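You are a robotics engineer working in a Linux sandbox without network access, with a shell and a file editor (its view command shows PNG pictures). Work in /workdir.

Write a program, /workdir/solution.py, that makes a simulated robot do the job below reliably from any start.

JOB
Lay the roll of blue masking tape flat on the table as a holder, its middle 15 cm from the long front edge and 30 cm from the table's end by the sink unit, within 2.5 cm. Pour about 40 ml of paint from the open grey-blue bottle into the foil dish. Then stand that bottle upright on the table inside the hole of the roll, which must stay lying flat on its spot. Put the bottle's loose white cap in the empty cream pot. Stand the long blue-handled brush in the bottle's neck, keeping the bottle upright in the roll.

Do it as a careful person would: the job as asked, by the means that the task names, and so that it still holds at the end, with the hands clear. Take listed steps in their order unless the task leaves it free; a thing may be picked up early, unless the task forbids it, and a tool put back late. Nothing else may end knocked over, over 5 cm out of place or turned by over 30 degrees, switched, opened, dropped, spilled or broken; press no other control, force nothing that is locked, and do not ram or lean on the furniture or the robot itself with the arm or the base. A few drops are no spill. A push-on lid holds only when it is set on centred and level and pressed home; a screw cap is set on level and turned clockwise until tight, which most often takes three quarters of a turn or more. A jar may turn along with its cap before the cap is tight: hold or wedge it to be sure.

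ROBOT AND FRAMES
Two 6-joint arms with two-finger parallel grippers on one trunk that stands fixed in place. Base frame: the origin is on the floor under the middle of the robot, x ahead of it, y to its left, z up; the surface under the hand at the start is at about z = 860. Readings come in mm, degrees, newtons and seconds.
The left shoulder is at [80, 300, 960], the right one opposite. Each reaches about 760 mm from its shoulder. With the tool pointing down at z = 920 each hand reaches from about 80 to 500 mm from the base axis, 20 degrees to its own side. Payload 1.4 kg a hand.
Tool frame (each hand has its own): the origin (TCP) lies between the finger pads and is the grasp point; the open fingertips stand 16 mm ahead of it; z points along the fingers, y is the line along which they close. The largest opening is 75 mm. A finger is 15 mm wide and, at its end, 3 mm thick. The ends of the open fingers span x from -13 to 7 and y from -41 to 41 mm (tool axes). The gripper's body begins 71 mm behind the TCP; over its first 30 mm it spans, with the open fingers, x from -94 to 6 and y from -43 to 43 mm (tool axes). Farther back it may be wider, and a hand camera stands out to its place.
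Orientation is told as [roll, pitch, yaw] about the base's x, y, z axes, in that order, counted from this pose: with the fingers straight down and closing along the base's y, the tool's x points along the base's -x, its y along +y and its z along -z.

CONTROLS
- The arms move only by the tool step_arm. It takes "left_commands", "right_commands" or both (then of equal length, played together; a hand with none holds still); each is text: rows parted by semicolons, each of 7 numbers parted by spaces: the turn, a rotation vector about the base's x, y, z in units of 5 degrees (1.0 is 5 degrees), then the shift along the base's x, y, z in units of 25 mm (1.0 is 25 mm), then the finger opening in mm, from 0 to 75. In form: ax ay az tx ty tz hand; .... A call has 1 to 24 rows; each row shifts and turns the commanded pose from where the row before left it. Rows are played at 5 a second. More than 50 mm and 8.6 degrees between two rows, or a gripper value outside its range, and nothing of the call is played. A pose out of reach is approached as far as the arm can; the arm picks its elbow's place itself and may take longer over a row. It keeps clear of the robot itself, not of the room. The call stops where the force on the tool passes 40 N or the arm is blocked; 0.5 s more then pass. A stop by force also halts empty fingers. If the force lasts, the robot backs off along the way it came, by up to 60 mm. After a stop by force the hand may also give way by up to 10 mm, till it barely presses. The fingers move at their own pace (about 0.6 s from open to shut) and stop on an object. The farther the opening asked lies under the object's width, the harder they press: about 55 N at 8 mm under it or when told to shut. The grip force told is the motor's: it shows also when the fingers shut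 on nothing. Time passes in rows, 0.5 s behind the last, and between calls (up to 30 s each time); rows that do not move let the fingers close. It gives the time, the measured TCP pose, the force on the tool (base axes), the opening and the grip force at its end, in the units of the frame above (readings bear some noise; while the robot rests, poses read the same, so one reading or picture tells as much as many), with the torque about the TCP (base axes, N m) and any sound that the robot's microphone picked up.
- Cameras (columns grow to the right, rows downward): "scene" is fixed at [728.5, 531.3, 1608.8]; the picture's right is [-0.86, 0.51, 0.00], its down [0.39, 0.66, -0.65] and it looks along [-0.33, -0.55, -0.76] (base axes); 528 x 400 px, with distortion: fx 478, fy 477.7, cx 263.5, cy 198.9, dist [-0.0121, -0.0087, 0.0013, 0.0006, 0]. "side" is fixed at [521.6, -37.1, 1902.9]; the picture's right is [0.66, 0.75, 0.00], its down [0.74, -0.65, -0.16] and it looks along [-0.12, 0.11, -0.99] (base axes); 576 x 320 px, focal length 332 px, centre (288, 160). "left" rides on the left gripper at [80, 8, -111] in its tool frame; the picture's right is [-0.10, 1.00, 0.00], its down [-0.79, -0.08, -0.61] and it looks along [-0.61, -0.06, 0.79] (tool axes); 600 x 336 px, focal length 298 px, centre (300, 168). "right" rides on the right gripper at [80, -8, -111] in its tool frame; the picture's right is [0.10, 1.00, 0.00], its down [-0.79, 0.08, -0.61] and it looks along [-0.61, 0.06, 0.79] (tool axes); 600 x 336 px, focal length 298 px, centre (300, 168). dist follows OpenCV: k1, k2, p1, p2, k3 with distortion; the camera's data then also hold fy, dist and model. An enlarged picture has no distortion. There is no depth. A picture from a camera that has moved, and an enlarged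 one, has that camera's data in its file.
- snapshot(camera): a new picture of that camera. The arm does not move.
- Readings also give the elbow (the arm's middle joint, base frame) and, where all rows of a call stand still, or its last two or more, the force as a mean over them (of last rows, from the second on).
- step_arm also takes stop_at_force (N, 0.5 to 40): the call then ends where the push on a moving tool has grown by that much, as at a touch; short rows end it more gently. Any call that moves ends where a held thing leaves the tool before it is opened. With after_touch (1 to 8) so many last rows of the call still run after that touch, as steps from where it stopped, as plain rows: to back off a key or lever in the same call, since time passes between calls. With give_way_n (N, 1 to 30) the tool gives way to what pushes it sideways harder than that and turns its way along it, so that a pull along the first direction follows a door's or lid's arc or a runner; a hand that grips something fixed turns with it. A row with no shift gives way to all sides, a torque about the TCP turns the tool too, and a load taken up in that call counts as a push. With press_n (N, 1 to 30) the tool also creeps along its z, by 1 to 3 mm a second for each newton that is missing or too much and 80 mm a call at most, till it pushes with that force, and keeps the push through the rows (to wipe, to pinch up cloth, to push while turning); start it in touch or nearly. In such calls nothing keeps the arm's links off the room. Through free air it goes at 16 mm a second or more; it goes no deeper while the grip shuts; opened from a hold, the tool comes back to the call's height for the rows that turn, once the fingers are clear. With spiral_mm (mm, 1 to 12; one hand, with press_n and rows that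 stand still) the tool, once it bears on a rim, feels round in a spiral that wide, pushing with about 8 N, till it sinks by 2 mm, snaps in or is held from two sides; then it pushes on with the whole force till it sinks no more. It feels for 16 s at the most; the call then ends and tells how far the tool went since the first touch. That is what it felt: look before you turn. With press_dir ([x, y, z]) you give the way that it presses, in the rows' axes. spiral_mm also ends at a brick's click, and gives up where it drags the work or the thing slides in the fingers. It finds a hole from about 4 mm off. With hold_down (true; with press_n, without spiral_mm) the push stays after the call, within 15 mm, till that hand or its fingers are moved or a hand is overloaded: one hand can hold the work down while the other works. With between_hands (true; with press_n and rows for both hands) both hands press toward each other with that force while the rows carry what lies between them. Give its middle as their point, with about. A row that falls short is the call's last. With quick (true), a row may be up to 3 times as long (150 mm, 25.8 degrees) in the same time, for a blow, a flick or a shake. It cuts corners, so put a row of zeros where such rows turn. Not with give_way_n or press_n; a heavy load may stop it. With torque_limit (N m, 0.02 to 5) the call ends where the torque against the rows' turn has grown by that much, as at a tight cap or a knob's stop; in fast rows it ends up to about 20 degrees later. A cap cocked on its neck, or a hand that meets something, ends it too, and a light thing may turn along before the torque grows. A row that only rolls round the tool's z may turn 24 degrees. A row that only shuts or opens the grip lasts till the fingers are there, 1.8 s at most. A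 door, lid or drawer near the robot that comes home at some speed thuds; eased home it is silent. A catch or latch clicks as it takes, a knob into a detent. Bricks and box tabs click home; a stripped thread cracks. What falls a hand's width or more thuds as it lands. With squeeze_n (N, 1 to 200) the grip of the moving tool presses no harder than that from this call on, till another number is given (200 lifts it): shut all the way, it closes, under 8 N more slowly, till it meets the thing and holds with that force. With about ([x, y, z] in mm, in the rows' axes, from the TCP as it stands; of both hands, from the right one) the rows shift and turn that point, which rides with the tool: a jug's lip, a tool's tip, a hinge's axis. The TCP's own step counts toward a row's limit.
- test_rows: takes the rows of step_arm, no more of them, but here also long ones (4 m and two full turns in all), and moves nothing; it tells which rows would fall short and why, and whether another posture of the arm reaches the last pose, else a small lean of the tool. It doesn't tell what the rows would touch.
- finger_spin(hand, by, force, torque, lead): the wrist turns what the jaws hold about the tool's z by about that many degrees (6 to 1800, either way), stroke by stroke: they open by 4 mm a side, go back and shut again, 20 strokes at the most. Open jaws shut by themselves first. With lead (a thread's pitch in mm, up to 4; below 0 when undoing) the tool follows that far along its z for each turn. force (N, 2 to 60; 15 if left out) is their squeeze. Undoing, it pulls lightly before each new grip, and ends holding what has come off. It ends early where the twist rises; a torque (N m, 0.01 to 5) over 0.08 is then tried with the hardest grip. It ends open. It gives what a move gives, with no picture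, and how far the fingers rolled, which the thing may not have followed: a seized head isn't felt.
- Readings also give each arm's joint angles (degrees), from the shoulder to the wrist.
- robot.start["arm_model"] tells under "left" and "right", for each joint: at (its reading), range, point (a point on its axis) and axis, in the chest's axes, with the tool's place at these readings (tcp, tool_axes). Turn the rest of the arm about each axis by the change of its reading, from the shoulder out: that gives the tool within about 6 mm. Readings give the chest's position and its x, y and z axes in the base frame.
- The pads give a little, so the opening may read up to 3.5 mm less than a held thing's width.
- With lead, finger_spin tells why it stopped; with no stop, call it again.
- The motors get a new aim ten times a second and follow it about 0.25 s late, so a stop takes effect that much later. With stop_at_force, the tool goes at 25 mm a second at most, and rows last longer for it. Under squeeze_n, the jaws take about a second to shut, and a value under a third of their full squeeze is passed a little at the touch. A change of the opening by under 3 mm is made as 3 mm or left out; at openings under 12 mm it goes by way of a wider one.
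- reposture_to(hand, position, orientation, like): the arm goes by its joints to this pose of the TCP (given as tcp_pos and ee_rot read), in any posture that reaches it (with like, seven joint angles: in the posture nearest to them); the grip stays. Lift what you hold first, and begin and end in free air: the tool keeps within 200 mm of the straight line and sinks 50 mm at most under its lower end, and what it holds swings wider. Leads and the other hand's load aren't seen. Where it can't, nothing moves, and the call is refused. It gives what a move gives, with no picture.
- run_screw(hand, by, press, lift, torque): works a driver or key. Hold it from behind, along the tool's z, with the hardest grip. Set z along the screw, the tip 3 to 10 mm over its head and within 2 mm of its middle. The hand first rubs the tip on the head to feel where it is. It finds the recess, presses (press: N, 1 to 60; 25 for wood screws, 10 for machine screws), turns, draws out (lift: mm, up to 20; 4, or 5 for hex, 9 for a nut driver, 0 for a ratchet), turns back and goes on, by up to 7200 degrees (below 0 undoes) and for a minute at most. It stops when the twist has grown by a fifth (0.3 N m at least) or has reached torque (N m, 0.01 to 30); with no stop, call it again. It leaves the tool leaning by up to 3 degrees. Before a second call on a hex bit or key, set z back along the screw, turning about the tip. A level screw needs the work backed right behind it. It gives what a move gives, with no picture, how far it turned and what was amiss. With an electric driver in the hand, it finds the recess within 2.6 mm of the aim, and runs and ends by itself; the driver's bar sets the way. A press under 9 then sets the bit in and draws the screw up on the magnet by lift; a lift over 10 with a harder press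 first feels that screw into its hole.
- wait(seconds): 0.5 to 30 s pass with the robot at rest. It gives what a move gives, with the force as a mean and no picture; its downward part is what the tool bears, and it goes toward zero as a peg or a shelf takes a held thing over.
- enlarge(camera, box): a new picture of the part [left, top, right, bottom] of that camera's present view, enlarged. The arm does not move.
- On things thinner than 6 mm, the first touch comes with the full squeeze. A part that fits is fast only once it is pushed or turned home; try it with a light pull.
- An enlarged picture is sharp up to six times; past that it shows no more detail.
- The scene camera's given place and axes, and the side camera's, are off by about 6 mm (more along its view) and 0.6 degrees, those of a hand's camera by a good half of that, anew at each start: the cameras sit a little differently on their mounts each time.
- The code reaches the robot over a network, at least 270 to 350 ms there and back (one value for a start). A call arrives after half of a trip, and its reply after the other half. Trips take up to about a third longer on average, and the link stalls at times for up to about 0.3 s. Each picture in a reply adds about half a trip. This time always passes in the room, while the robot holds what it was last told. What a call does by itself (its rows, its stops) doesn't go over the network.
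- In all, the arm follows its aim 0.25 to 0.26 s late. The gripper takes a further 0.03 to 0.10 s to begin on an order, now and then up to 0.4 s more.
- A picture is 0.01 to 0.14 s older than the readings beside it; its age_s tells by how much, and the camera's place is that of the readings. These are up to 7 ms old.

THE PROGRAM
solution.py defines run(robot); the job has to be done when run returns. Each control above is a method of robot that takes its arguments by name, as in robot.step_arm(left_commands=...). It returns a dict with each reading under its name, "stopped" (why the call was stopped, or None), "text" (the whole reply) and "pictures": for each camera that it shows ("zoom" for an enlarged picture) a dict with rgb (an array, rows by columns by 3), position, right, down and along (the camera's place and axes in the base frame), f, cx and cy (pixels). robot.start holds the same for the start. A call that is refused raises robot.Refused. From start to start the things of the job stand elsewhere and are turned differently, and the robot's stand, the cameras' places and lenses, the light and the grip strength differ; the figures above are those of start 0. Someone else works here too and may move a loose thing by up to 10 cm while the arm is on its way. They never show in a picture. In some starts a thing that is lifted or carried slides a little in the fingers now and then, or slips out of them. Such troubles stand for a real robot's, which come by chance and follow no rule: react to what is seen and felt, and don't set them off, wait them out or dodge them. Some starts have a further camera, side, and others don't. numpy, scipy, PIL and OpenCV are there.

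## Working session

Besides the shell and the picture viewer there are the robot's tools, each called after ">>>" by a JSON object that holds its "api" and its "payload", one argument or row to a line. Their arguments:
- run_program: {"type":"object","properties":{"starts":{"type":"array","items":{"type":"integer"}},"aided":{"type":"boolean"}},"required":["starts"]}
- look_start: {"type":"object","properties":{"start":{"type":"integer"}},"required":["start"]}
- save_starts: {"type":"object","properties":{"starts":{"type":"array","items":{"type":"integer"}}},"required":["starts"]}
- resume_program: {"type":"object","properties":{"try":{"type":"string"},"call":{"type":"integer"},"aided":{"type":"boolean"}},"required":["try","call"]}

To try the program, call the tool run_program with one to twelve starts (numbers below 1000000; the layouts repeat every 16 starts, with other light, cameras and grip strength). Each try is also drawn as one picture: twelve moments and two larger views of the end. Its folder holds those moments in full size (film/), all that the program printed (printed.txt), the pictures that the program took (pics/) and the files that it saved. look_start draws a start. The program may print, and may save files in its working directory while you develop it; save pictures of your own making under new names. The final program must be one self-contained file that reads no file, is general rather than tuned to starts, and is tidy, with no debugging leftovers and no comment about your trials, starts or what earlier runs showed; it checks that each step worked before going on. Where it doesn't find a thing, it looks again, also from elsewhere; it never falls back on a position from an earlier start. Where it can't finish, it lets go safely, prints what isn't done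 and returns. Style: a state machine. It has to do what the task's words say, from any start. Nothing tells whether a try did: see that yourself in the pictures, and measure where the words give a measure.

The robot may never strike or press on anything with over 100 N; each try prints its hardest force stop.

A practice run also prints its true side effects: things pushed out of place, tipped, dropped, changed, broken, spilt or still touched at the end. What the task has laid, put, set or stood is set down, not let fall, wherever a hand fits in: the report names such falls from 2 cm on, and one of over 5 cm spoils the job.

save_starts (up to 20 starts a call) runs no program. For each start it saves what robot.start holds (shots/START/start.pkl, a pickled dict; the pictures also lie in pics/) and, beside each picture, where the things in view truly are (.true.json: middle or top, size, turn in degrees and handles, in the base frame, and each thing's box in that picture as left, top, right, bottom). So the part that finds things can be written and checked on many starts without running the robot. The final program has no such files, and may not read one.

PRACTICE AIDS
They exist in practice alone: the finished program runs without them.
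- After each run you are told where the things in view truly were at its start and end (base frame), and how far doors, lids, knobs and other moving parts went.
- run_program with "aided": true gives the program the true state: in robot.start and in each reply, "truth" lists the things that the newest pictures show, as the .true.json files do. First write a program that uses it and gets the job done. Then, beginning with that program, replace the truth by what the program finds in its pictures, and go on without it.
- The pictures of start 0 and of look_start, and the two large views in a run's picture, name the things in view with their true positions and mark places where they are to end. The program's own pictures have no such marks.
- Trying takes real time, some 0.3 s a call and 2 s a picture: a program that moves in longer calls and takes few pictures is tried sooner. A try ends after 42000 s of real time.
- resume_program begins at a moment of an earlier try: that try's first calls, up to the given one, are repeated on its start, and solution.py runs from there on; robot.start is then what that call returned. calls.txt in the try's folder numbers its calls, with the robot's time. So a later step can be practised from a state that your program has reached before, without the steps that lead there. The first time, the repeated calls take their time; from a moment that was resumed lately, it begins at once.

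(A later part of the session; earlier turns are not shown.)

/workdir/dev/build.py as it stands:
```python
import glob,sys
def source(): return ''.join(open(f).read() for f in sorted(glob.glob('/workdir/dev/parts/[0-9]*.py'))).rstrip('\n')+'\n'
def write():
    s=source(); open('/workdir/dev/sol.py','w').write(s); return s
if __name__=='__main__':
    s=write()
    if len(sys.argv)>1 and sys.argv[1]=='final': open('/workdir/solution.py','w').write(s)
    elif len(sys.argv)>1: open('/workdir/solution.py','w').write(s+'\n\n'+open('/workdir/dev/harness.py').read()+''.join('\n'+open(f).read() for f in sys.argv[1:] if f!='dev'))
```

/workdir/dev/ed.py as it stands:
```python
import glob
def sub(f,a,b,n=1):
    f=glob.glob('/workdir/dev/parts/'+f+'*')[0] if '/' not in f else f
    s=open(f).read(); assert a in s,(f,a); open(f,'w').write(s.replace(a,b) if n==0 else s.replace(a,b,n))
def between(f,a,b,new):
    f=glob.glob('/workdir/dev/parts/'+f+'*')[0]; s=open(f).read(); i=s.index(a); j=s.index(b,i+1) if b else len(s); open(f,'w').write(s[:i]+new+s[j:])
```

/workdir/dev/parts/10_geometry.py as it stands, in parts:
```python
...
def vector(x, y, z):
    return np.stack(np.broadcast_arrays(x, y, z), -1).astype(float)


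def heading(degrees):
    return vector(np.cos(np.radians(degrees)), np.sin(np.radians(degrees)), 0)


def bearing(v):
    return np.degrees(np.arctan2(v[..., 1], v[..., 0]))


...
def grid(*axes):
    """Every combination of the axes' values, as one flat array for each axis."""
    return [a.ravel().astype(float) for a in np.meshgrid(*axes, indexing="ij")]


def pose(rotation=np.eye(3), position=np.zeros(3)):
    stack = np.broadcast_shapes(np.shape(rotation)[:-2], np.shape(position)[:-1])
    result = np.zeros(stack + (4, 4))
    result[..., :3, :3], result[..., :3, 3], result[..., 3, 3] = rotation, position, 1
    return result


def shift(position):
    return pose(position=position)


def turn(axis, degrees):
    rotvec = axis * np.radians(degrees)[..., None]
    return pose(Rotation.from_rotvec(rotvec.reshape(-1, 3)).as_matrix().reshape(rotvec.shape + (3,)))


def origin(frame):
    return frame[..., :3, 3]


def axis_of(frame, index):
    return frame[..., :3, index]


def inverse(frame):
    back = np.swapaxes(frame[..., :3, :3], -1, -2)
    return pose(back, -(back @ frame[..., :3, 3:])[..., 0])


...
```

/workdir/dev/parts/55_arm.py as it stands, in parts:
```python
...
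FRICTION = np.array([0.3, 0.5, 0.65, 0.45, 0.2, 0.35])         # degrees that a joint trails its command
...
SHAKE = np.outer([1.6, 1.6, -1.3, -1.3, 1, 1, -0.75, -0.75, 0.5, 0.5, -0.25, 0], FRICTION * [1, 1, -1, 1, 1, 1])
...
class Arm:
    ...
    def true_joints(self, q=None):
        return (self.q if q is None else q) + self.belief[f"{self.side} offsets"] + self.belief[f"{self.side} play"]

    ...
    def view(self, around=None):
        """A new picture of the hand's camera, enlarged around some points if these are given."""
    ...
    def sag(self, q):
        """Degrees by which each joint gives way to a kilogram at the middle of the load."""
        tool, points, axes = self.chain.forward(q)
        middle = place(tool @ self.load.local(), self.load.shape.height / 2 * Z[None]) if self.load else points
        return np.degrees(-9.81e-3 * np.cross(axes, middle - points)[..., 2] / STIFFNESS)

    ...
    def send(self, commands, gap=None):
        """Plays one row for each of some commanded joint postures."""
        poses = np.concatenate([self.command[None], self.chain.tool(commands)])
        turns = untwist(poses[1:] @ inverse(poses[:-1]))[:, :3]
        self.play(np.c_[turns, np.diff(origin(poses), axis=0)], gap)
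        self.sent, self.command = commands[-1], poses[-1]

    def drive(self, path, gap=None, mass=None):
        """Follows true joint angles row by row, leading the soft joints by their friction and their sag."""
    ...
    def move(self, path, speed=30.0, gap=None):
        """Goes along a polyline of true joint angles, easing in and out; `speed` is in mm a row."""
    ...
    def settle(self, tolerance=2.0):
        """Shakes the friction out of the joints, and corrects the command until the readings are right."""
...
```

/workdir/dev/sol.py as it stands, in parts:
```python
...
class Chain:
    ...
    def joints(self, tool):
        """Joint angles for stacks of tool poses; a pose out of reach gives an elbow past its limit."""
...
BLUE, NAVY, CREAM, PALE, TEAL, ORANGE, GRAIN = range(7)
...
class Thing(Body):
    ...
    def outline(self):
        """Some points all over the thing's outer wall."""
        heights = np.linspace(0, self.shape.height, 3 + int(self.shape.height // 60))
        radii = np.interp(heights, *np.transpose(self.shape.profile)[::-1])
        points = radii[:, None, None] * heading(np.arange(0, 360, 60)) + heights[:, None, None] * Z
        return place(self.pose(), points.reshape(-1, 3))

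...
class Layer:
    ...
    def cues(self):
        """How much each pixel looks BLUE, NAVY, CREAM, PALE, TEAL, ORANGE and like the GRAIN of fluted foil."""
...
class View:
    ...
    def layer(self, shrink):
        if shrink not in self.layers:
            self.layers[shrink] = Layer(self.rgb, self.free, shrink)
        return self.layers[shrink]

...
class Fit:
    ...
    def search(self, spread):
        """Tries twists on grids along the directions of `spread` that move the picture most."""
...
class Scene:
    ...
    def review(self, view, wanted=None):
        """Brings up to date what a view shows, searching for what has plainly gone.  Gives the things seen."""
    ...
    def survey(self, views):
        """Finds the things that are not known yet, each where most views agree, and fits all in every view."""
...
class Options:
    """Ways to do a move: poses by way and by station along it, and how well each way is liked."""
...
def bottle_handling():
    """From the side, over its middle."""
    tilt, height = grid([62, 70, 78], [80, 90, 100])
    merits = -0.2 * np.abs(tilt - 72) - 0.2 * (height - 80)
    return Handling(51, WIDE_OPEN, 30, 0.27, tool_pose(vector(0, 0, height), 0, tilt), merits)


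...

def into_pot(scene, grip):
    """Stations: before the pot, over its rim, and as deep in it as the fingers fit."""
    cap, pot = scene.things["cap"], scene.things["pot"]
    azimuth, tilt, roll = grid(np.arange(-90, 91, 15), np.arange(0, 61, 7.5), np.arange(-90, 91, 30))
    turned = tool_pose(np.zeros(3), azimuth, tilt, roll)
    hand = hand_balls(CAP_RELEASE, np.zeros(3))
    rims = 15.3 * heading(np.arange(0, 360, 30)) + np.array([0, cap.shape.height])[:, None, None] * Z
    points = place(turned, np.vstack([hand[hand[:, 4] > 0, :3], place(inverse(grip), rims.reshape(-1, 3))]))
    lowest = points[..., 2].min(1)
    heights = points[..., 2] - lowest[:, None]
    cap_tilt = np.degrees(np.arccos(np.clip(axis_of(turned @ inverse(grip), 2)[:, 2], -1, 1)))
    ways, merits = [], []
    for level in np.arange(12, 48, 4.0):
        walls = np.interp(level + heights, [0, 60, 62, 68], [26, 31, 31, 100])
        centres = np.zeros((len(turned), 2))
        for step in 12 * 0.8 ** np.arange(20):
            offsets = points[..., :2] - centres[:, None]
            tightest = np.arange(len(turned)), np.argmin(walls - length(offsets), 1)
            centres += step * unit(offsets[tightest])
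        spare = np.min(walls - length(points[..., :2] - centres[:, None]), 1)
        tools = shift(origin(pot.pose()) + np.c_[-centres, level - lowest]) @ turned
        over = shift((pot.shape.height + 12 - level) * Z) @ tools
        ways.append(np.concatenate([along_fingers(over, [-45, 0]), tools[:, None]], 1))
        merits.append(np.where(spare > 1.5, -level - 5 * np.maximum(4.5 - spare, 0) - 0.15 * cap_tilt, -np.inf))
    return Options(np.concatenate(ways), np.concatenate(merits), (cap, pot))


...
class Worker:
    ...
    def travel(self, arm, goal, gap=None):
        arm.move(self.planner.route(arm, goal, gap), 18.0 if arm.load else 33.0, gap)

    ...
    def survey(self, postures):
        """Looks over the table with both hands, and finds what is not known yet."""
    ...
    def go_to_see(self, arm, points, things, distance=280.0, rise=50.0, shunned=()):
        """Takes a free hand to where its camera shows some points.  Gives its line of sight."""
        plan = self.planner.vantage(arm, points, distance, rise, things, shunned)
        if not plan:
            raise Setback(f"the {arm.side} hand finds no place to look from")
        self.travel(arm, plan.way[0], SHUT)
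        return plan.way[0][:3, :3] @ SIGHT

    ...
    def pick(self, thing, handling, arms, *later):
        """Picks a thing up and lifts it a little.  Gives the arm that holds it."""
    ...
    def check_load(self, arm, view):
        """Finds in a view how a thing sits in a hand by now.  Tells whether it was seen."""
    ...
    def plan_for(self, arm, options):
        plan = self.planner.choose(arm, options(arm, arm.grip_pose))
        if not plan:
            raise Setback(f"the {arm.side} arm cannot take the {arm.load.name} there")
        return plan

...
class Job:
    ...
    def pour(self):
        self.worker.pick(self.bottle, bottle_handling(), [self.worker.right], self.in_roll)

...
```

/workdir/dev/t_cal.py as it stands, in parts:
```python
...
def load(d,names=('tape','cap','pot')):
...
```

```bash
cd /workdir; cat runs/011_start3/out.txt | cut -c1-200
```

```text
      fit p0 l fingers ok  q=0.60 c=0.60 o=0.60 sh=1.00 m=1.8 d=137 [396.9 301.1 885.3] 
      fit p0 r fingers ok  q=0.44 c=0.44 o=0.44 sh=1.00 m=3.6 d=137 [ 396.7 -303.   884.5] 
   [3 t=7] travel cpu=0.0 ('left', 'at [ 282.  360. 1070.] tilt 15 az 15', [15.0, -10.0, 92.0, 83.0, 90.0, -1.0])
   [4 t=10] travel cpu=0.0 ('right', 'at [ 282. -360. 1070.] tilt 15 az -15', [-15.0, -10.0, 92.0, 83.0, 90.0, 1.0])
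   [5 t=13] travel cpu=0.0 ('left', 'at [ 306.  128. 1070.] tilt 18 az -35', [-35.0, 3.0, 80.0, 79.0, 90.0, 0.0])
   [7 t=18] travel cpu=0.0 ('left', 'at [ 435.  -15. 1090.] tilt 33 az -40', [-34.0, 29.0, 50.0, 69.0, 93.0, -65.0])
   [10 t=27] travel cpu=0.0 ('left', 'at [ 540.  300. 1090.] tilt 28 az 0', [-6.0, 31.0, 45.0, 76.0, 87.0, 75.0])
   [12 t=33] travel cpu=0.0 ('left', 'at [ 339.  324. 1070.] tilt 16 az 5', [5.0, -0.0, 84.0, 81.0, 90.0, -0.0])
   [14 t=36] travel cpu=0.0 ('left', 'at [ 282.  360. 1070.] tilt 15 az 15', [15.0, -10.0, 92.0, 83.0, 90.0, -1.0])
   [15 t=39] travel cpu=0.0 ('right', 'at [ 306. -128. 1070.] tilt 18 az 35', [35.0, 3.0, 81.0, 79.0, 90.0, 0.0])
   [17 t=44] travel cpu=0.0 ('right', 'at [ 435.   15. 1090.] tilt 33 az 40', [34.0, 28.0, 50.0, 69.0, 87.0, 65.0])
   [20 t=53] travel cpu=0.0 ('right', 'at [ 540. -300. 1090.] tilt 28 az 0', [6.0, 31.0, 45.0, 77.0, 93.0, -75.0])
   [22 t=59] travel cpu=0.0 ('right', 'at [ 339. -324. 1070.] tilt 16 az -5', [-5.0, 0.0, 83.0, 81.0, 90.0, 0.0])
   [24 t=61] travel cpu=0.0 ('right', 'at [ 282. -360. 1070.] tilt 15 az -15', [-15.0, -10.0, 92.0, 83.0, 90.0, 1.0])
   [24 t=61] survey cpu=12.0 {'tape': [498.0, 244.0, 875.0], 'bottle': [485.0, -59.0, 936.0], 'dish': [538.0, -220.0, 875.0], 'cap': [501.0, 0.0, 872.0], 'pot': [652.0, -57.0, 893.0], 'brush': [581.0,
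   [24 t=61] find_corner cpu=0.5 [421. 396. 863.]
   [24 t=61] survey cpu=12.7 =======================
   [24 t=61] best_grip cpu=0.1 ('tape', -5.4, ('left', 'at [  0. -46.  19.] tilt 35 az 0'))
   [25 t=77] travel cpu=0.0 ('left', 'at [440. 209. 952.] tilt 35 az -13', [-13.0, 6.0, 110.0, 31.0, 91.0, 3.0])
      fit p9 l fingers ok  q=0.61 c=0.61 o=0.61 sh=1.00 m=2.7 d=141 [439.2 209.5 950. ] 
      fit p9 l tape    ok  q=0.90 c=0.97 o=0.83 sh=0.95 m=2.6 d=222 [498.3 243.2 875.1] ('err', array([ 2.3, -2.8,  3.1]))
      fit p9 l bottle  ok  q=0.75 c=0.87 o=0.71 sh=0.61 m=1.4 d=360 [485.  -59.8 935.6] ('err', array([2. , 0.2, 2.6]))
      fit p9 l cap     ok  q=0.62 c=0.67 o=0.57 sh=1.00 m=2.0 d=338 [501.6  -0.3 871.2] ('err', array([ 1.6, -0.3,  3.2]))
      fit p9 l pot     ok  q=0.53 c=0.50 o=0.56 sh=0.99 m=0.9 d=471 [652.6 -57.7 892.7] ('err', array([ 1.6, -0.7,  2.7]))
   [28 t=84] settle cpu=0.0 1.3
      fit p10 l fingers ok  q=0.61 c=0.61 o=0.61 sh=1.00 m=1.2 d=141 [470.  201.3 905.6] 
      fit p10 l tape    ok  q=0.83 c=0.91 o=0.76 sh=0.91 m=1.3 d=174 [498.9 243.4 874.5] ('err', array([ 2.9, -2.6,  2.5]))
      fit p10 l bottle  BAD q=0.31 c=0.28 o=0.65 sh=0.32 m=1.7 d=332 [485.2 -59.6 935.2] ('err', array([2.2, 0.4, 2.2]))
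      fit p10 l cap     ok  q=0.60 c=0.64 o=0.56 sh=1.00 m=2.9 d=299 [501.9  -0.  870.4] ('err', array([ 1.9, -0. ,  2.4]))
      fit p10 l pot     ok  q=0.41 c=0.39 o=0.43 sh=0.83 m=1.4 d=435 [652.9 -57.5 891.9] ('err', array([ 1.9, -0.5,  1.9]))
   [31 t=89] creep cpu=0.0 [1.5 0.5 2.1]
   [32 t=91] grip cpu=0.0 (18.2, 'at [490. 199. 883.] tilt 35 az -13')
   [36 t=102] settle cpu=0.0 1.4
   [36 t=102] plan_for cpu=0.0 (-0.2, 'at [512.  78. 944.] tilt 35 az -30')
   [37 t=106] travel cpu=0.0 ('left', 'at [549.  56. 913.] tilt 35 az -30', [-26.0, 41.0, 68.0, 36.0, 93.0, 6.0])
      fit p11 l tape    ok  q=0.84 c=0.93 o=0.77 sh=0.75 m=3.4 d=147 [572.3  91.4 907.6] ('err', array([-0.7, -6.6,  4.6]))
   [41 t=115] settle cpu=0.0 0.7
   [43 t=118] creep cpu=0.0 [ 0.6 -0.5  6.2]
   [45 t=123] grip cpu=0.0 (42.0, 'at [549.  58. 884.] tilt 36 az -30')
      fit p12 l fingers ok  q=0.66 c=0.66 o=0.66 sh=1.00 m=1.8 d=141 [509.1  81.6 936.5] 
      fit p12 l tape    ok  q=0.84 c=0.89 o=0.79 sh=0.93 m=2.7 d=213 [572.1  97.9 874.2] ('err', array([ 1.1, -3.1,  2.2]))
      fit p12 l bottle  ok  q=0.77 c=0.81 o=0.73 sh=0.90 m=3.9 d=236 [485.1 -60.4 934.8] ('err', array([ 2.1, -0.4,  1.8]))
      fit p12 l dish    ok  q=0.39 c=0.68 o=0.34 sh=0.41 m=1.0 d=416 [ 537.7 -220.8  873.9] ('err', array([ 0.7, -0.8,  1.9]))
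      fit p12 l cap     ok  q=0.65 c=0.65 o=0.66 sh=1.00 m=1.3 d=218 [501.8  -0.6 870.4] ('err', array([ 1.8, -0.6,  2.4]))
      fit p12 l pot     ok  q=0.48 c=0.48 o=0.63 sh=0.50 m=2.2 d=344 [652.5 -58.4 891.9] ('err', array([ 1.5, -1.4,  1.9]))
tape off [ 2.46  2.83 12.25]
   [47 t=126] lay_tape cpu=0.8 =======================
   [48 t=131] travel cpu=0.0 ('left', 'at [ 282.  360. 1070.] tilt 15 az 15', [16.0, -9.0, 92.0, 84.0, 91.0, 2.0])
   [48 t=131] best_grip cpu=0.1 ('bottle', -1.3, ('right', 'at [ 0.  0. 80.] tilt 70 az 0'))
   [49 t=136] travel cpu=0.0 ('right', 'at [ 416. -100.  971.] tilt 70 az 30', [29.0, -8.0, 143.0, -24.0, 89.0, -2.0])
      fit p13 r fingers ok  q=0.82 c=0.82 o=0.82 sh=1.00 m=0.5 d=131 [414.5 -99.2 966.7] 
      fit p13 r bottle  ok  q=0.70 c=0.76 o=0.65 sh=0.67 m=1.9 d=206 [485.5 -59.9 934.3] ('err', array([2.5, 0.1, 1.3]))
      fit p13 r tape    ok  q=0.67 c=0.63 o=0.71 sh=0.70 m=2.9 d=381 [573.8  99.7 873.2] ('err', array([ 2.8, -1.3,  1.2]))
      fit p13 r cap     BAD q=0.00 c=0.00 o=0.88 sh=0.21 m=0.1 d=264 [502.6  -0.1 869.5] ('err', array([ 2.6, -0.1,  1.5]))
      fit p13 r pot     ok  q=0.73 c=0.95 o=0.57 sh=0.68 m=9.5 d=363 [653.8 -57.2 890.7] ('err', array([ 2.8, -0.2,  0.7]))
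   [53 t=146] settle cpu=0.0 1.5
      fit p14 r fingers ok  q=0.82 c=0.82 o=0.82 sh=1.00 m=0.4 d=130 [460.6 -73.6 949.1] 
      fit p14 r bottle  ok  q=0.61 c=0.58 o=0.63 sh=0.69 m=3.2 d=156 [486.4 -59.4 933.7] ('err', array([3.4, 0.6, 0.7]))
      fit p14 r tape    ok  q=0.43 c=0.41 o=0.55 sh=0.56 m=3.3 d=329 [574.2  99.9 872.7] ('err', array([ 3.2, -1.1,  0.7]))
      fit p14 r cap     BAD q=0.00 c=0.00 o=0.63 sh=0.39 m=2.5 d=210 [503.    0.2 869. ] ('err', array([3. , 0.2, 1. ]))
      fit p14 r pot     ok  q=0.68 c=0.85 o=0.54 sh=0.71 m=1.2 d=311 [654.  -57.3 890.5] ('err', array([ 3. , -0.3,  0.5]))
   [56 t=151] creep cpu=0.0 [0.3 0.4 2.8]
   [57 t=153] grip cpu=0.0 (50.4, 'at [487. -59. 943.] tilt 70 az 30')
   [60 t=162] settle cpu=0.0 0.8
   [60 t=162] pour cpu=0.5 =======================
   [60 t=162] plan_for cpu=0.0 (-0.9, 'at [510.  73. 968.] tilt 70 az 22')
   [61 t=166] travel cpu=0.0 ('right', 'at [575. 100. 988.] tilt 70 az 22', [42.0, 42.0, 71.0, -3.0, 108.0, 6.0])
   [64 t=176] settle cpu=0.0 0.4
   [66 t=186] travel cpu=0.0 ('left', 'at [ 485.  201. 1005.] tilt 60 az -36', [-9.0, -6.0, 132.0, -2.0, 113.0, 105.0])
      fit p15 l bottle  ok  q=0.65 c=0.69 o=0.64 sh=0.65 m=6.8 d=266 [576.5  96.  975.9] ('err', array([ 5.5, -4. ,  1.9]))
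      fit p15 l tape    ok  q=0.81 c=0.88 o=0.75 sh=0.80 m=4.3 d=320 [574.9 100.7 872.4] ('err', array([ 3.9, -0.3,  0.4]))
      fit p15 l bottle  ok  q=0.68 c=0.74 o=0.63 sh=0.65 m=1.0 d=274 [576.3  95.9 972.2] ('err', array([ 5.3, -4.1, -1.8]))
      fit p15 l cap     BAD q=0.00 c=-0.10 o=0.08 sh=0.29 m=0.0 d=383 [503.9   0.9 868.6] ('err', array([3.9, 0.9, 0.6]))
      fit p15 l brush   BAD q=0.00 c=0.00 o=-0.00 sh=0.28 m=0.0 d=705 [ 584.2 -337.4  864.7] ('err', array([ 1.2, -0.4, -0.3]))
   [72 t=201] settle cpu=0.0 2.0
   [74 t=205] creep cpu=0.0 [ 0.3 -0.6  1.9]
   [76 t=211] grip cpu=0.0 (74.9, 'at [574. 107. 945.] tilt 72 az 21')
      fit p16 l bottle  ok  q=0.61 c=0.72 o=0.52 sh=0.94 m=1.2 d=285 [578.4 100.4 933.1] ('err', array([ 4.4, -0.6,  0.1]))
      fit p16 l tape    ok  q=0.81 c=0.88 o=0.74 sh=0.80 m=1.8 d=318 [574.8 100.9 872.3] ('err', array([ 3.8, -0.1,  0.3]))
      fit p16 l cap     BAD q=0.00 c=-0.14 o=0.22 sh=0.27 m=0.3 d=381 [503.7   1.  868.6] ('err', array([3.7, 1. , 0.6]))
      fit p16 l brush   BAD q=0.32 c=0.38 o=0.48 sh=0.34 m=0.5 d=703 [ 584.  -337.3  864.7] ('err', array([ 1. , -0.3, -0.3]))
bottle off [ 3.37 -0.23 60.75]
   [78 t=214] stand_bottle cpu=0.7 =======================
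   [80 t=224] travel cpu=0.0 ('left', 'at [ 282.  360. 1070.] tilt 15 az 15', [15.0, -9.0, 91.0, 84.0, 91.0, 2.0])
   [82 t=231] travel cpu=0.0 ('right', 'at [ 282. -360. 1070.] tilt 15 az -15', [-14.0, -10.0, 92.0, 84.0, 91.0, -1.0])
   [82 t=231] best_grip cpu=2.4 ('cap', -44.2, ('right', 'at [-6.  0. 21.] tilt 30 az 0'))
   [83 t=238] travel cpu=0.0 ('right', 'at [465. -28. 955.] tilt 30 az 37', [34.0, 30.0, 74.0, 46.0, 89.0, -4.0])
      fit p17 r fingers ok  q=0.66 c=0.66 o=0.66 sh=1.00 m=1.0 d=130 [466.5 -25.9 956.2] 
      fit p17 r cap     ok  q=0.72 c=0.75 o=0.69 sh=1.00 m=1.1 d=216 [503.7   1.  868.5] ('err', array([3.7, 1. , 0.5]))
      fit p17 r tape    ok  q=0.65 c=0.80 o=0.67 sh=0.53 m=3.3 d=316 [574.6 100.9 872.1] ('err', array([ 3.6, -0.1,  0.1]))
      fit p17 r bottle  ok  q=0.66 c=0.81 o=0.58 sh=0.61 m=0.5 d=296 [578.1 100.6 932.8] ('err', array([ 4.1, -0.4, -0.2]))
      fit p17 r pot     ok  q=0.68 c=0.78 o=0.59 sh=1.00 m=2.6 d=305 [654.6 -56.4 889.9] ('err', array([ 3.6,  0.6, -0.1]))
   [87 t=248] settle cpu=0.0 1.8
      fit p18 r fingers ok  q=0.69 c=0.69 o=0.69 sh=1.00 m=1.3 d=130 [486.5 -11.6 905.8] 
      fit p18 r cap     ok  q=0.69 c=0.72 o=0.66 sh=1.00 m=0.9 d=166 [503.7   0.8 868.3] ('err', array([3.7, 0.8, 0.3]))
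      fit p18 r tape    ok  q=0.64 c=0.86 o=0.67 sh=0.46 m=1.7 d=274 [574.5 100.6 872. ] ('err', array([ 3.5, -0.4,  0. ]))
      fit p18 r bottle  ok  q=0.45 c=0.75 o=0.49 sh=0.33 m=0.2 d=263 [577.9 100.3 932.8] ('err', array([ 3.9, -0.7, -0.2]))
      fit p18 r pot     ok  q=0.63 c=0.66 o=0.59 sh=0.79 m=3.3 d=268 [654.3 -56.8 889.8] ('err', array([ 3.3,  0.2, -0.2]))
   [90 t=253] creep cpu=0.0 [2.6 1.  1.7]
   [91 t=256] grip cpu=0.0 (30.4, 'at [503.  -2. 883.] tilt 31 az 37')
   [96 t=270] settle cpu=0.0 2.3
      fit p19 r cap     ok  q=0.68 c=0.65 o=0.77 sh=0.62 m=0.2 d=138 [500.   -1.9 897.7] ('err', array([ 3. ,  1.1, -0.3]))
   [97 t=270] plan_for cpu=0.5 (-36.8, 'at [653. -57. 919.] tilt 60 az 15')
   [98 t=277] travel cpu=0.0 ('right', 'at [615. -67. 982.] tilt 60 az 15', [25.0, 34.0, 78.0, 9.0, 98.0, 3.0])
      fit p20 r pot     ok  q=0.68 c=1.00 o=0.49 sh=0.62 m=0.7 d=186 [654.3 -56.7 889.8] ('err', array([ 3.3,  0.3, -0.2]))
      fit p20 r cap     BAD q=0.17 c=0.06 o=0.51 sh=0.61 m=0.7 d=138 [624.2 -65.6 965.7] ('err', array([ 3.2,  0.4, -1.3]))
   [102 t=287] settle cpu=0.0 0.9
      fit p21 r pot     ok  q=0.42 c=0.29 o=0.60 sh=0.66 m=2.7 d=143 [654.6 -56.6 889.8] ('err', array([ 3.6,  0.4, -0.2]))
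      fit p21 r cap     BAD q=0.14 c=0.04 o=0.57 sh=0.61 m=0.8 d=138 [660.9 -56.3 945.8] ('err', array([ 2.9, -0.3, -1.2]))
   [106 t=294] creep cpu=0.0 [-0.8  1.7  0.4]
cap low 32.57199475024345 1.9738231717563712
   [107 t=296] grip cpu=0.0 (35.0, 'at [652. -55. 920.] tilt 60 az 15')
      fit p22 r fingers ok  q=0.67 c=0.67 o=0.67 sh=1.00 m=2.0 d=130 [615.9 -67.2 977. ] 
      fit p22 r pot     ok  q=0.73 c=0.97 o=0.57 sh=0.64 m=0.6 d=185 [654.7 -56.6 889.7] ('err', array([ 3.7,  0.4, -0.3]))
   [110 t=301] stow_cap cpu=4.7 =======================
   [111 t=306] travel cpu=0.0 ('right', 'at [ 282. -360. 1070.] tilt 15 az -15', [-15.0, -10.0, 91.0, 84.0, 91.0, -2.0])
   [112 t=310] travel cpu=0.0 ('right', 'at [ 498. -366. 1008.] tilt 20 az 11', [-7.0, 28.0, 62.0, 70.0, 85.0, -48.0])
      fit p23 r brush   ok  q=0.87 c=0.98 o=0.78 sh=1.00 m=15.6 d=294 [ 584.7 -334.6  866.4] ('err', array([1.7, 2.4, 1.4]))
      fit p23 r tape    ok  q=0.78 c=0.87 o=0.71 sh=0.81 m=6.1 d=594 [574.6 100.7 872.1] ('err', array([ 3.6, -0.3,  0.1]))
      fit p23 r dish    ok  q=0.70 c=0.95 o=0.51 sh=1.00 m=0.7 d=326 [ 540.9 -219.6  871.8] ('err', array([ 3.9,  0.4, -0.2]))
      fit p23 r pot     ok  q=0.70 c=0.80 o=0.61 sh=0.67 m=0.8 d=484 [655.1 -56.4 889.8] ('err', array([ 4.1,  0.6, -0.2]))
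   [114 t=315] travel cpu=0.0 ('right', 'at [ 282. -360. 1070.] tilt 15 az -15', [-15.0, -9.0, 92.0, 84.0, 91.0, -2.0])
   [114 t=315] best_grip cpu=0.0 ('brush', -inf, None)
direct -inf
   [114 t=315] best_grip cpu=0.0 ('brush', -inf, None)
Setback while trying to stand the brush in the bottle: there is no good grip on the brush
```

View /workdir/runs/011_start3/film.png

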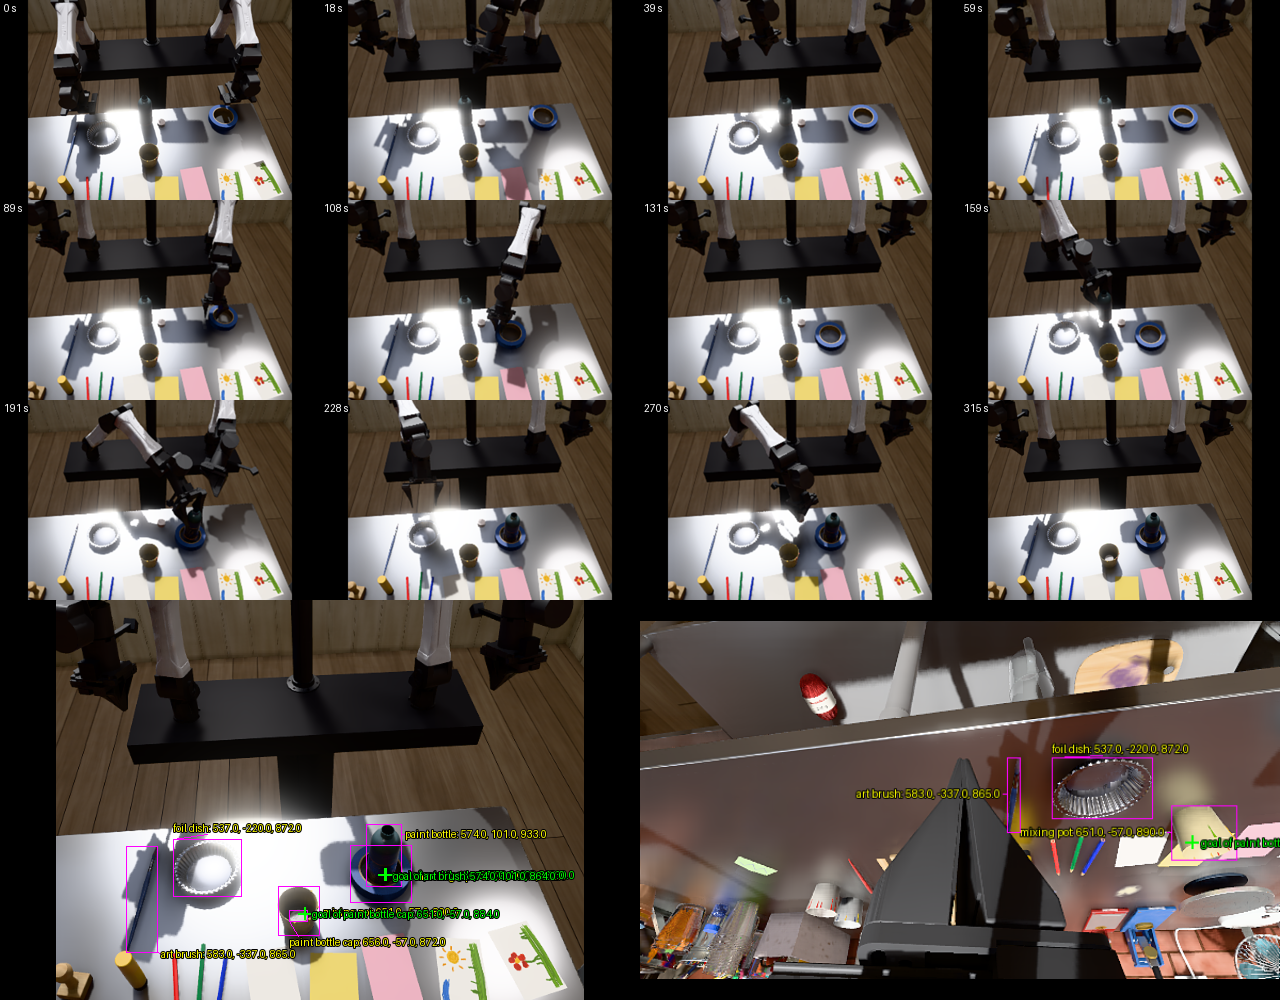

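```bash
cd /workdir
ls runs/011_start3/ runs/011_start3/pics | head -60; head -5 runs/011_start3/calls.txt | cut -c1-200; du -sh runs
```

```text
runs/011_start3/:
calls.txt
crops0.jpg
crops1.jpg
film
film.png
log.pkl
out.txt
pics
printed.txt
solution.py

runs/011_start3/pics:
000_left.json
000_left.png
000_right.json
000_right.png
000_scene.json
000_scene.png
000_side.json
000_side.png
008_left.json
008_left.png
011_left.json
011_left.png
015_left.json
015_left.png
018_left.json
018_left.png
022_right.json
022_right.png
024_right.json
024_right.png
029_right.json
029_right.png
032_right.json
032_right.png
036_left.json
036_left.png
040_left.json
040_left.png
052_left.json
052_left.png
064_left.json
064_left.png
068_right.json
068_right.png
073_right.json
073_right.png
090_left.json
090_left.png
104_left.json
104_left.png
111_right.json
111_right.png
116_right.json
116_right.png
127_right.json
127_right.png
129_right.json
1 2.5 s step_arm
2 5.0 s step_arm
3 7.3 s step_arm
4 9.6 s step_arm
5 13.3 s step_arm
473M	runs
```

```bash
cd /workdir/dev; python - <<'EOF'
from ed import *
sub('70','''def into_pot(scene, grip):''','''POUR_ANGLES = np.array([0, 25, 45, 60, 70, 80, 90, 100, 108.0])
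LIP_HEIGHTS = np.array([195, 178, 150, 122, 102, 84, 75, 72, 72.0])


def tipped(scene, direction, spin, angles):
    """Poses of the bottle as it tips toward a direction, with its lip over the dish."""
    bottle, dish = scene.things["bottle"], scene.things["dish"]
    lip = vector(np.interp(angles, [0, 70], [-35, -10]), 0, np.interp(angles, POUR_ANGLES, LIP_HEIGHTS))
    to_lip = shift(np.array([bottle.shape.profile[-1][0], 0, bottle.shape.height]))
    facing = shift(origin(dish.pose())) @ turn(Z, direction)
    return facing[..., None, :, :] @ shift(lip) @ turn(Y, angles) @ inverse(to_lip) @ turn(Z, spin)[..., None, :, :]


def pour_ways(scene, arm):
    """Directions to tip the bottle in, and its spins, that have the hand beside the line of the pour."""
    azimuth, side, skew = grid(np.arange(-60, 61, 10), [-1, 1], [-15, 0, 15])
    across = bearing(scene.things["dish"].middle - arm.chain.root) + azimuth
    return across + 90 * side, skew - 90 * side


def to_pour(scene, arm, grip):
    """Stations: the bottle at each of POUR_ANGLES, best with its mouth toward the other arm."""
    directions, spins = pour_ways(scene, arm)
    tools = tipped(scene, directions, spins - bearing(axis_of(grip, 2)), POUR_ANGLES) @ grip
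    merits = -8 * np.sign(arm.chain.root[1]) * heading(directions)[:, 1] - 0.2 * np.abs(np.abs(spins) - 90)
    return Options(tools, merits)


def into_pot(scene, grip):''')
EOF
cat > exp3.py <<'EOF'
def main(robot):
    job=Job(robot); w=job.worker; sc=job.scene; job.survey(); bottle,dish=job.bottle,job.dish
    opts=partial(to_pour,sc)
    arm=w.pick(bottle,bottle_handling(),[w.right],opts); left=w.left
    w.check_load(arm,arm.view())
    plan=w.plan_for(arm,opts); w.travel(arm,plan.way[0]); arm.settle()
    d,s=(v[plan.index] for v in pour_ways(sc,arm)); print('dir',d,s); s=s-bearing(axis_of(arm.grip_pose,2))
    def Q(a): return arm.chain.joints(tipped(sc,d,s,np.array(a,float))@arm.grip_pose)
    w.go_to_see(left,np.vstack([dish.outline(),bottle.outline()[-12:]]),[dish],300,45)
    sc.review(left.view(),dish); w.check_load(arm,left.view(bottle.outline()))
    REC=[]
    def shot(tag,*which):
        for k in which:
            v={'d':lambda:left.view(dish.outline()),'b':lambda:left.view(bottle.outline()),'o':lambda:arm.view()}[k]()
            ang=np.degrees(np.arccos(axis_of(bottle.pose(),2)[2]))
            REC.append(dict(tag=tag,k=k,rgb=v.rgb,cam=v.pose(),f=v.focal,c=v.centre,dish=dish.pose(),bottle=bottle.pose(),t=robot.t,ang=ang))
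            if k=='d':
                l=v.layer(2); blue=(l.cues[...,BLUE]>.5).mean(); print(tag,f't={robot.t:.1f} ang={ang:.1f} blue={blue:.3f}')
        _pickle.dump(REC,open('rec.pkl','wb'))
        return blue if 'd' in which else 0
    def weigh():
        e=[]
        for _ in range(4):
            arm.lead=np.zeros(6); arm.send(arm.aim+SHAKE-arm.mass*arm.sag(arm.true_joints(arm.aim))); e.append(arm.q-arm.aim)
        e=np.array(e); g=arm.sag(arm.true_joints(arm.aim)); print('weigh',1000*(e/FRICTION)@(g/FRICTION)/np.sum((g/FRICTION)**2),e.mean(0),g)
    shot('up0','b','o'); weigh()
    arm.move(Q([20,40,60]),15); arm.settle(); b0=shot('60','d','b','o')
    a=70.
    for pulse in range(4):
        arm.move(Q([a]),12); b0=shot(f'p{pulse}a{a:.0f}','d')
        for k in range(14):
            a+=2 if pulse==0 else 1; arm.drive(Q([a,a]))
            if shot(f'p{pulse}a{a:.0f}','d')>b0+.01 or (pulse>0 and k>=3): break
        arm.move(Q([60]),25); shot(f'back{pulse}','d'); robot.wait(seconds=4); shot(f'back{pulse}+4','d','b','o')
        arm.move(Q([40,20,0]),15); shot(f'up{pulse}','d','b','o'); weigh(); arm.move(Q([20,40,60]),15); a-=3
    arm.move(Q([40,20,0]),15)
EOF
python build.py exp3.py
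```

```text
(no output)
```

>>> {"api": "run_program", "payload": {
  "starts": [5],
  "aided": true
}}

```text
start 5: the program ran to its end; ended at 374 s after 169 calls; force stops 0; side effects: paint blue is still touched; picture: runs/012_start5/film.png
truly, at the start (base frame, mm): masking tape middle [566.0, 180.0, 872.0], turned 101.0 degrees; steel table top [880.0, -300.0, 860.0], turned -180.0 degrees; paint bottle middle [519.0, -68.0, 933.0], turned -123.0 degrees; foil dish middle [487.0, -190.0, 872.0], turned -103.0 degrees; paint bottle cap middle [500.0, 0.0, 868.0], turned -180.0 degrees; mixing pot middle [615.0, -56.0, 890.0], turned 42.0 degrees; art brush middle [512.0, -399.0, 865.0], turned 112.0 degrees; paint blue top [519.0, -68.0, 864.0], turned -123.0 degrees; glue stick middle [740.0, -320.0, 904.0], turned -90.0 degrees; glue stick cap middle [740.0, -320.0, 943.0], turned -90.0 degrees; flower painting middle [755.0, 320.0, 860.0], turned -169.0 degrees; rubber stamp middle [740.0, -420.0, 899.0], turned -102.0 degrees; blunt pencil middle [758.0, -222.0, 864.0], turned -91.0 degrees; blunt pencil middle [771.0, -258.0, 864.0], turned -82.0 degrees; sun painting middle [770.0, 205.0, 860.0], turned 172.0 degrees; blunt pencil middle [778.0, -191.0, 864.0], turned -97.0 degrees
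truly, at the end (base frame, mm): masking tape middle [566.0, 180.0, 872.0], turned 101.0 degrees; steel table top [880.0, -300.0, 860.0], turned -180.0 degrees; paint bottle middle [501.0, -231.0, 990.0], turned -115.0 degrees; foil dish middle [487.0, -190.0, 872.0], turned -103.0 degrees; paint bottle cap middle [500.0, 0.0, 868.0], turned -180.0 degrees; mixing pot middle [615.0, -56.0, 890.0], turned 42.0 degrees; art brush middle [512.0, -399.0, 865.0], turned 112.0 degrees; paint blue top [504.0, -233.0, 921.0], turned -115.0 degrees; glue stick cap middle [740.0, -320.0, 943.0], turned -90.0 degrees; glue stick middle [740.0, -320.0, 904.0], turned -90.0 degrees; blunt pencil middle [758.0, -222.0, 864.0], turned -91.0 degrees; blunt pencil middle [771.0, -258.0, 864.0], turned -82.0 degrees; blunt pencil middle [778.0, -191.0, 864.0], turned -97.0 degrees; blank card middle [762.0, -105.0, 860.0], turned -173.0 degrees; rubber stamp middle [740.0, -420.0, 899.0], turned -102.0 degrees; blank card middle [778.0, -8.0, 860.0], turned 175.0 degrees
5
p2a83 t=264.8 ang=83.1 blue=0.155
p2a84 t=266.6 ang=83.9 blue=0.156
p2a85 t=268.3 ang=84.8 blue=0.164
back2 t=271.7 ang=60.0 blue=0.209
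back2+4 t=277.2 ang=60.0 blue=0.209
up2 t=287.6 ang=1.3 blue=0.187
weigh [-36.36 -65.4  -58.89 -44.83] [-0.14 -0.24  0.01 -0.48 -0.2   0.05] [-0.    2.88  2.96 10.76  1.24  0.33]
p3a82 t=315.1 ang=81.6 blue=0.172
p3a83 t=316.8 ang=83.1 blue=0.170
p3a84 t=318.6 ang=84.0 blue=0.172
p3a85 t=320.4 ang=84.9 blue=0.171
p3a86 t=322.1 ang=85.9 blue=0.173
back3 t=325.5 ang=60.1 blue=0.212
back3+4 t=330.9 ang=60.1 blue=0.215
up3 t=341.3 ang=1.3 blue=0.193
weigh [-72.49 -50.41 -67.68 -63.  ] [-0.13 -0.26 -0.06 -0.64 -0.16  0.09] [-0.    2.88  2.96 10.76  1.24  0.33]
```

```bash
cd /workdir; sed -n '/best_grip/,$p' runs/012_start5/out.txt | grep '^ ' | grep -v 'BAD\|fingers\|pot\|cap' | cut -c1-170
```

```text
   [24 t=60] best_grip cpu=0.2 ('bottle', -2.7, ('right', 'at [ 0.  0. 80.] tilt 70 az 0'))
   [25 t=76] travel cpu=0.0 ('right', 'at [433. -93. 969.] tilt 70 az 22', [31.0, -4.0, 139.0, -26.0, 97.0, 3.0])
      fit p9 r bottle  ok  q=0.74 c=0.79 o=0.68 sh=0.68 m=2.6 d=214 [506.6 -63.1 934. ] ('err', array([-12.4,   4.9,   1. ]))
   [28 t=82] settle cpu=0.0 1.7
      fit p10 r bottle  ok  q=0.58 c=0.60 o=0.57 sh=0.72 m=3.4 d=163 [506.4 -63.1 934.6] ('err', array([-12.6,   4.9,   1.6]))
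      fit p10 r tape    ok  q=0.43 c=0.30 o=0.60 sh=0.84 m=5.8 d=369 [550.3 183.1 873.4] ('err', array([-15.7,   3.1,   1.4]))
   [31 t=87] creep cpu=0.0 [ 0.4 -0.4  1.2]
   [32 t=90] grip cpu=0.0 (49.0, 'at [509. -64. 944.] tilt 70 az 22')
   [36 t=101] settle cpu=0.0 0.7
   [37 t=101] plan_for cpu=0.0 (-12.3, 'at [ 495. -251.  963.] tilt 83 az -8')
   [38 t=106] travel cpu=0.0 ('right', 'at [ 490. -231.  993.] tilt 70 az 30', [-2.0, -2.0, 131.0, -18.0, 59.0, -12.0])
   [39 t=110] settle cpu=0.0 1.4
   [41 t=119] travel cpu=0.0 ('left', 'at [ 411. -110. 1061.] tilt 40 az -35', [-58.0, 33.0, 55.0, 49.0, 78.0, 75.0])
      fit p12 l dish    ok  q=0.54 c=0.80 o=0.36 sh=0.86 m=6.6 d=341 [ 475.4 -186.5  873.2] ('err', array([-11.6,   3.5,   1.2]))
      fit p12 l bottle  ok  q=0.60 c=0.66 o=0.54 sh=0.75 m=1.2 d=296 [ 487.5 -237.8  980.7] ('err', array([-10.5,  -0.8,  -1.3]))
      fit p13 l bottle  ok  q=0.60 c=0.60 o=0.59 sh=0.75 m=2.1 d=303 [ 487.2 -236.9  981.1] ('err', array([-10.8,   0.1,  -0.9]))
   [52 t=146] settle cpu=0.0 0.6
```

```bash
cd /workdir/dev; grep -v '^ ' ../runs/012_start5/out.txt | cut -c1-110 | tr '\n' '|' | sed 's/ang=//g; s/blue=//g'; cat > rec.py <<'EOF'
import pickle,sys,cv2,numpy as np,glob,re
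def show(run,k,pat,cols=4,w=400,gain=1.0,out='/workdir/dev/m1.png'):
    R=pickle.load(open(glob.glob(f'/workdir/runs/{run}*')[0]+'/rec.pkl','rb')); ims=[]
    for r in R:
        if r['k'] in k and re.search(pat,r['tag']):
            im=cv2.resize(np.ascontiguousarray(r['rgb'][...,::-1]),(w,int(w*.56)),interpolation=cv2.INTER_AREA); im=(255*(im/255.)**gain).astype(np.uint8)
            cv2.putText(im,f"{r['tag']} {r['ang']:.0f} t{r['t']:.0f}",(2,12),0,.45,(0,255,255),1); ims.append(im)
    ims+= [ims[0]*0]*(-len(ims)%cols); cv2.imwrite(out,np.vstack([np.hstack(ims[i:i+cols]) for i in range(0,len(ims),cols)]))
if __name__=='__main__': show(sys.argv[1],sys.argv[2],sys.argv[3],*[eval(a) for a in sys.argv[4:]])
EOF
python rec.py 012 bo '^up|^60|\+4' 4 400 0.7
```

```text
dir 105.173296387235 -75.0|weigh [-9.63 -2.94 19.41  7.2 ] [-0.15 -0.01 -0.36  0.26 -0.24 -0.1 ] [-0.    2.85  2.92 10.53  1.42  0.19]|60 t=146.3 59.8 0.050|p0a70 t=150.4 70.0 0.046|p0a72 t=152.2 71.7 0.038|p0a74 t=153.9 73.8 0.032|p0a76 t=155.7 75.7 0.029|p0a78 t=157.4 77.8 0.026|p0a80 t=159.2 79.8 0.029|p0a82 t=161.0 81.7 0.053|p0a84 t=162.7 83.9 0.097|back0 t=166.1 60.0 0.157|back0+4 t=171.4 60.0 0.159|up0 t=181.9 1.0 0.130|weigh [-43.56 -25.19 -17.74   7.76] [-0.05 -0.18 -0.21 -0.11 -0.11 -0.06] [-0.    2.88  2.96 10.76  1.24  0.33|p1a81 t=209.3 80.8 0.120|p1a82 t=211.1 82.0 0.120|p1a83 t=212.9 83.2 0.123|p1a84 t=214.7 83.9 0.138|back1 t=218.0 60.2 0.191|back1+4 t=223.4 60.2 0.194|up1 t=233.8 0.7 0.173|weigh [-34.47 -22.43 -18.83 -30.32] [-0.02 -0.22 -0.27 -0.23 -0.03 -0.04] [-0.    2.88  2.96 10.76  1.24  0.33|p2a81 t=261.2 81.0 0.155|p2a82 t=263.0 81.7 0.155|p2a83 t=264.8 83.1 0.155|p2a84 t=266.6 83.9 0.156|p2a85 t=268.3 84.8 0.164|back2 t=271.7 60.0 0.209|back2+4 t=277.2 60.0 0.209|up2 t=287.6 1.3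 0.187|weigh [-36.36 -65.4  -58.89 -44.83] [-0.14 -0.24  0.01 -0.48 -0.2   0.05] [-0.    2.88  2.96 10.76  1.24  0.33|p3a82 t=315.1 81.6 0.172|p3a83 t=316.8 83.1 0.170|p3a84 t=318.6 84.0 0.172|p3a85 t=320.4 84.9 0.171|p3a86 t=322.1 85.9 0.173|back3 t=325.5 60.1 0.212|back3+4 t=330.9 60.1 0.215|up3 t=341.3 1.3 0.193|weigh [-72.49 -50.41 -67.68 -63.  ] [-0.13 -0.26 -0.06 -0.64 -0.16  0.09] [-0.    2.88  2.96 10.76  1.24  0.33|
```

View /workdir/dev/m1.png

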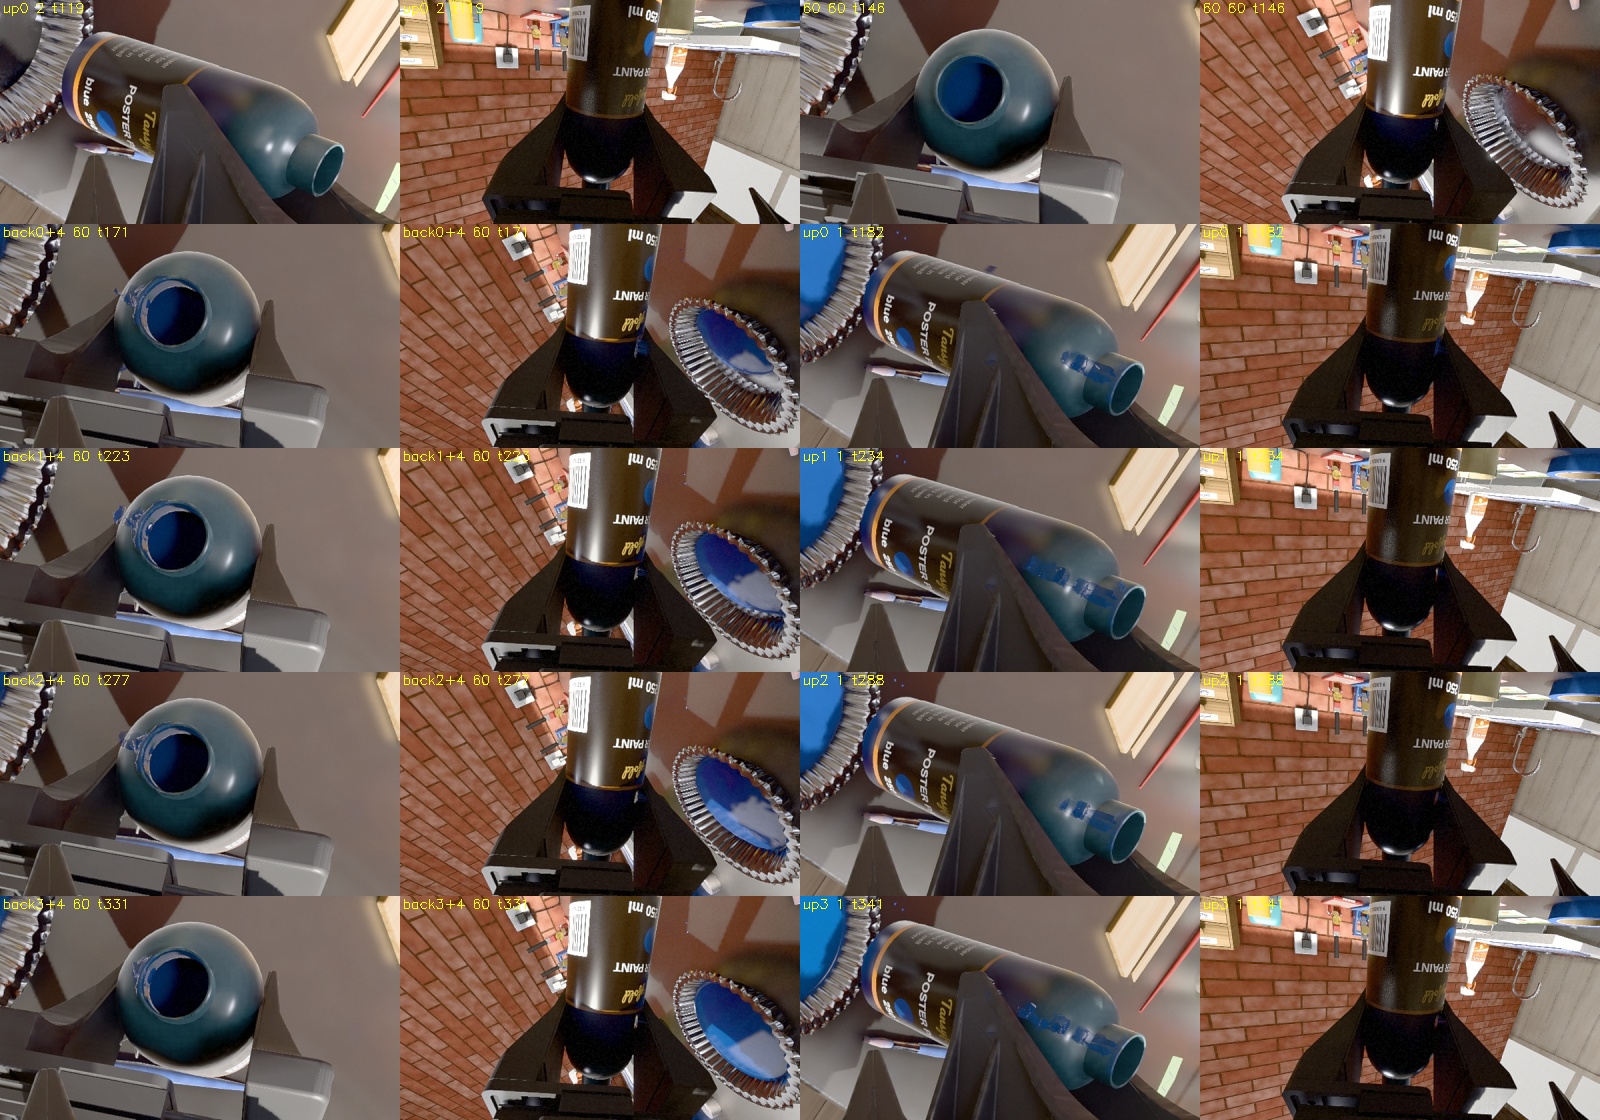

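```bash
cd /workdir/dev; python rec.py 012 d '^up|p0a8|back0$|p1a8[34]|p2a85|p3a86' 3 520
```

```text
(no output)
```

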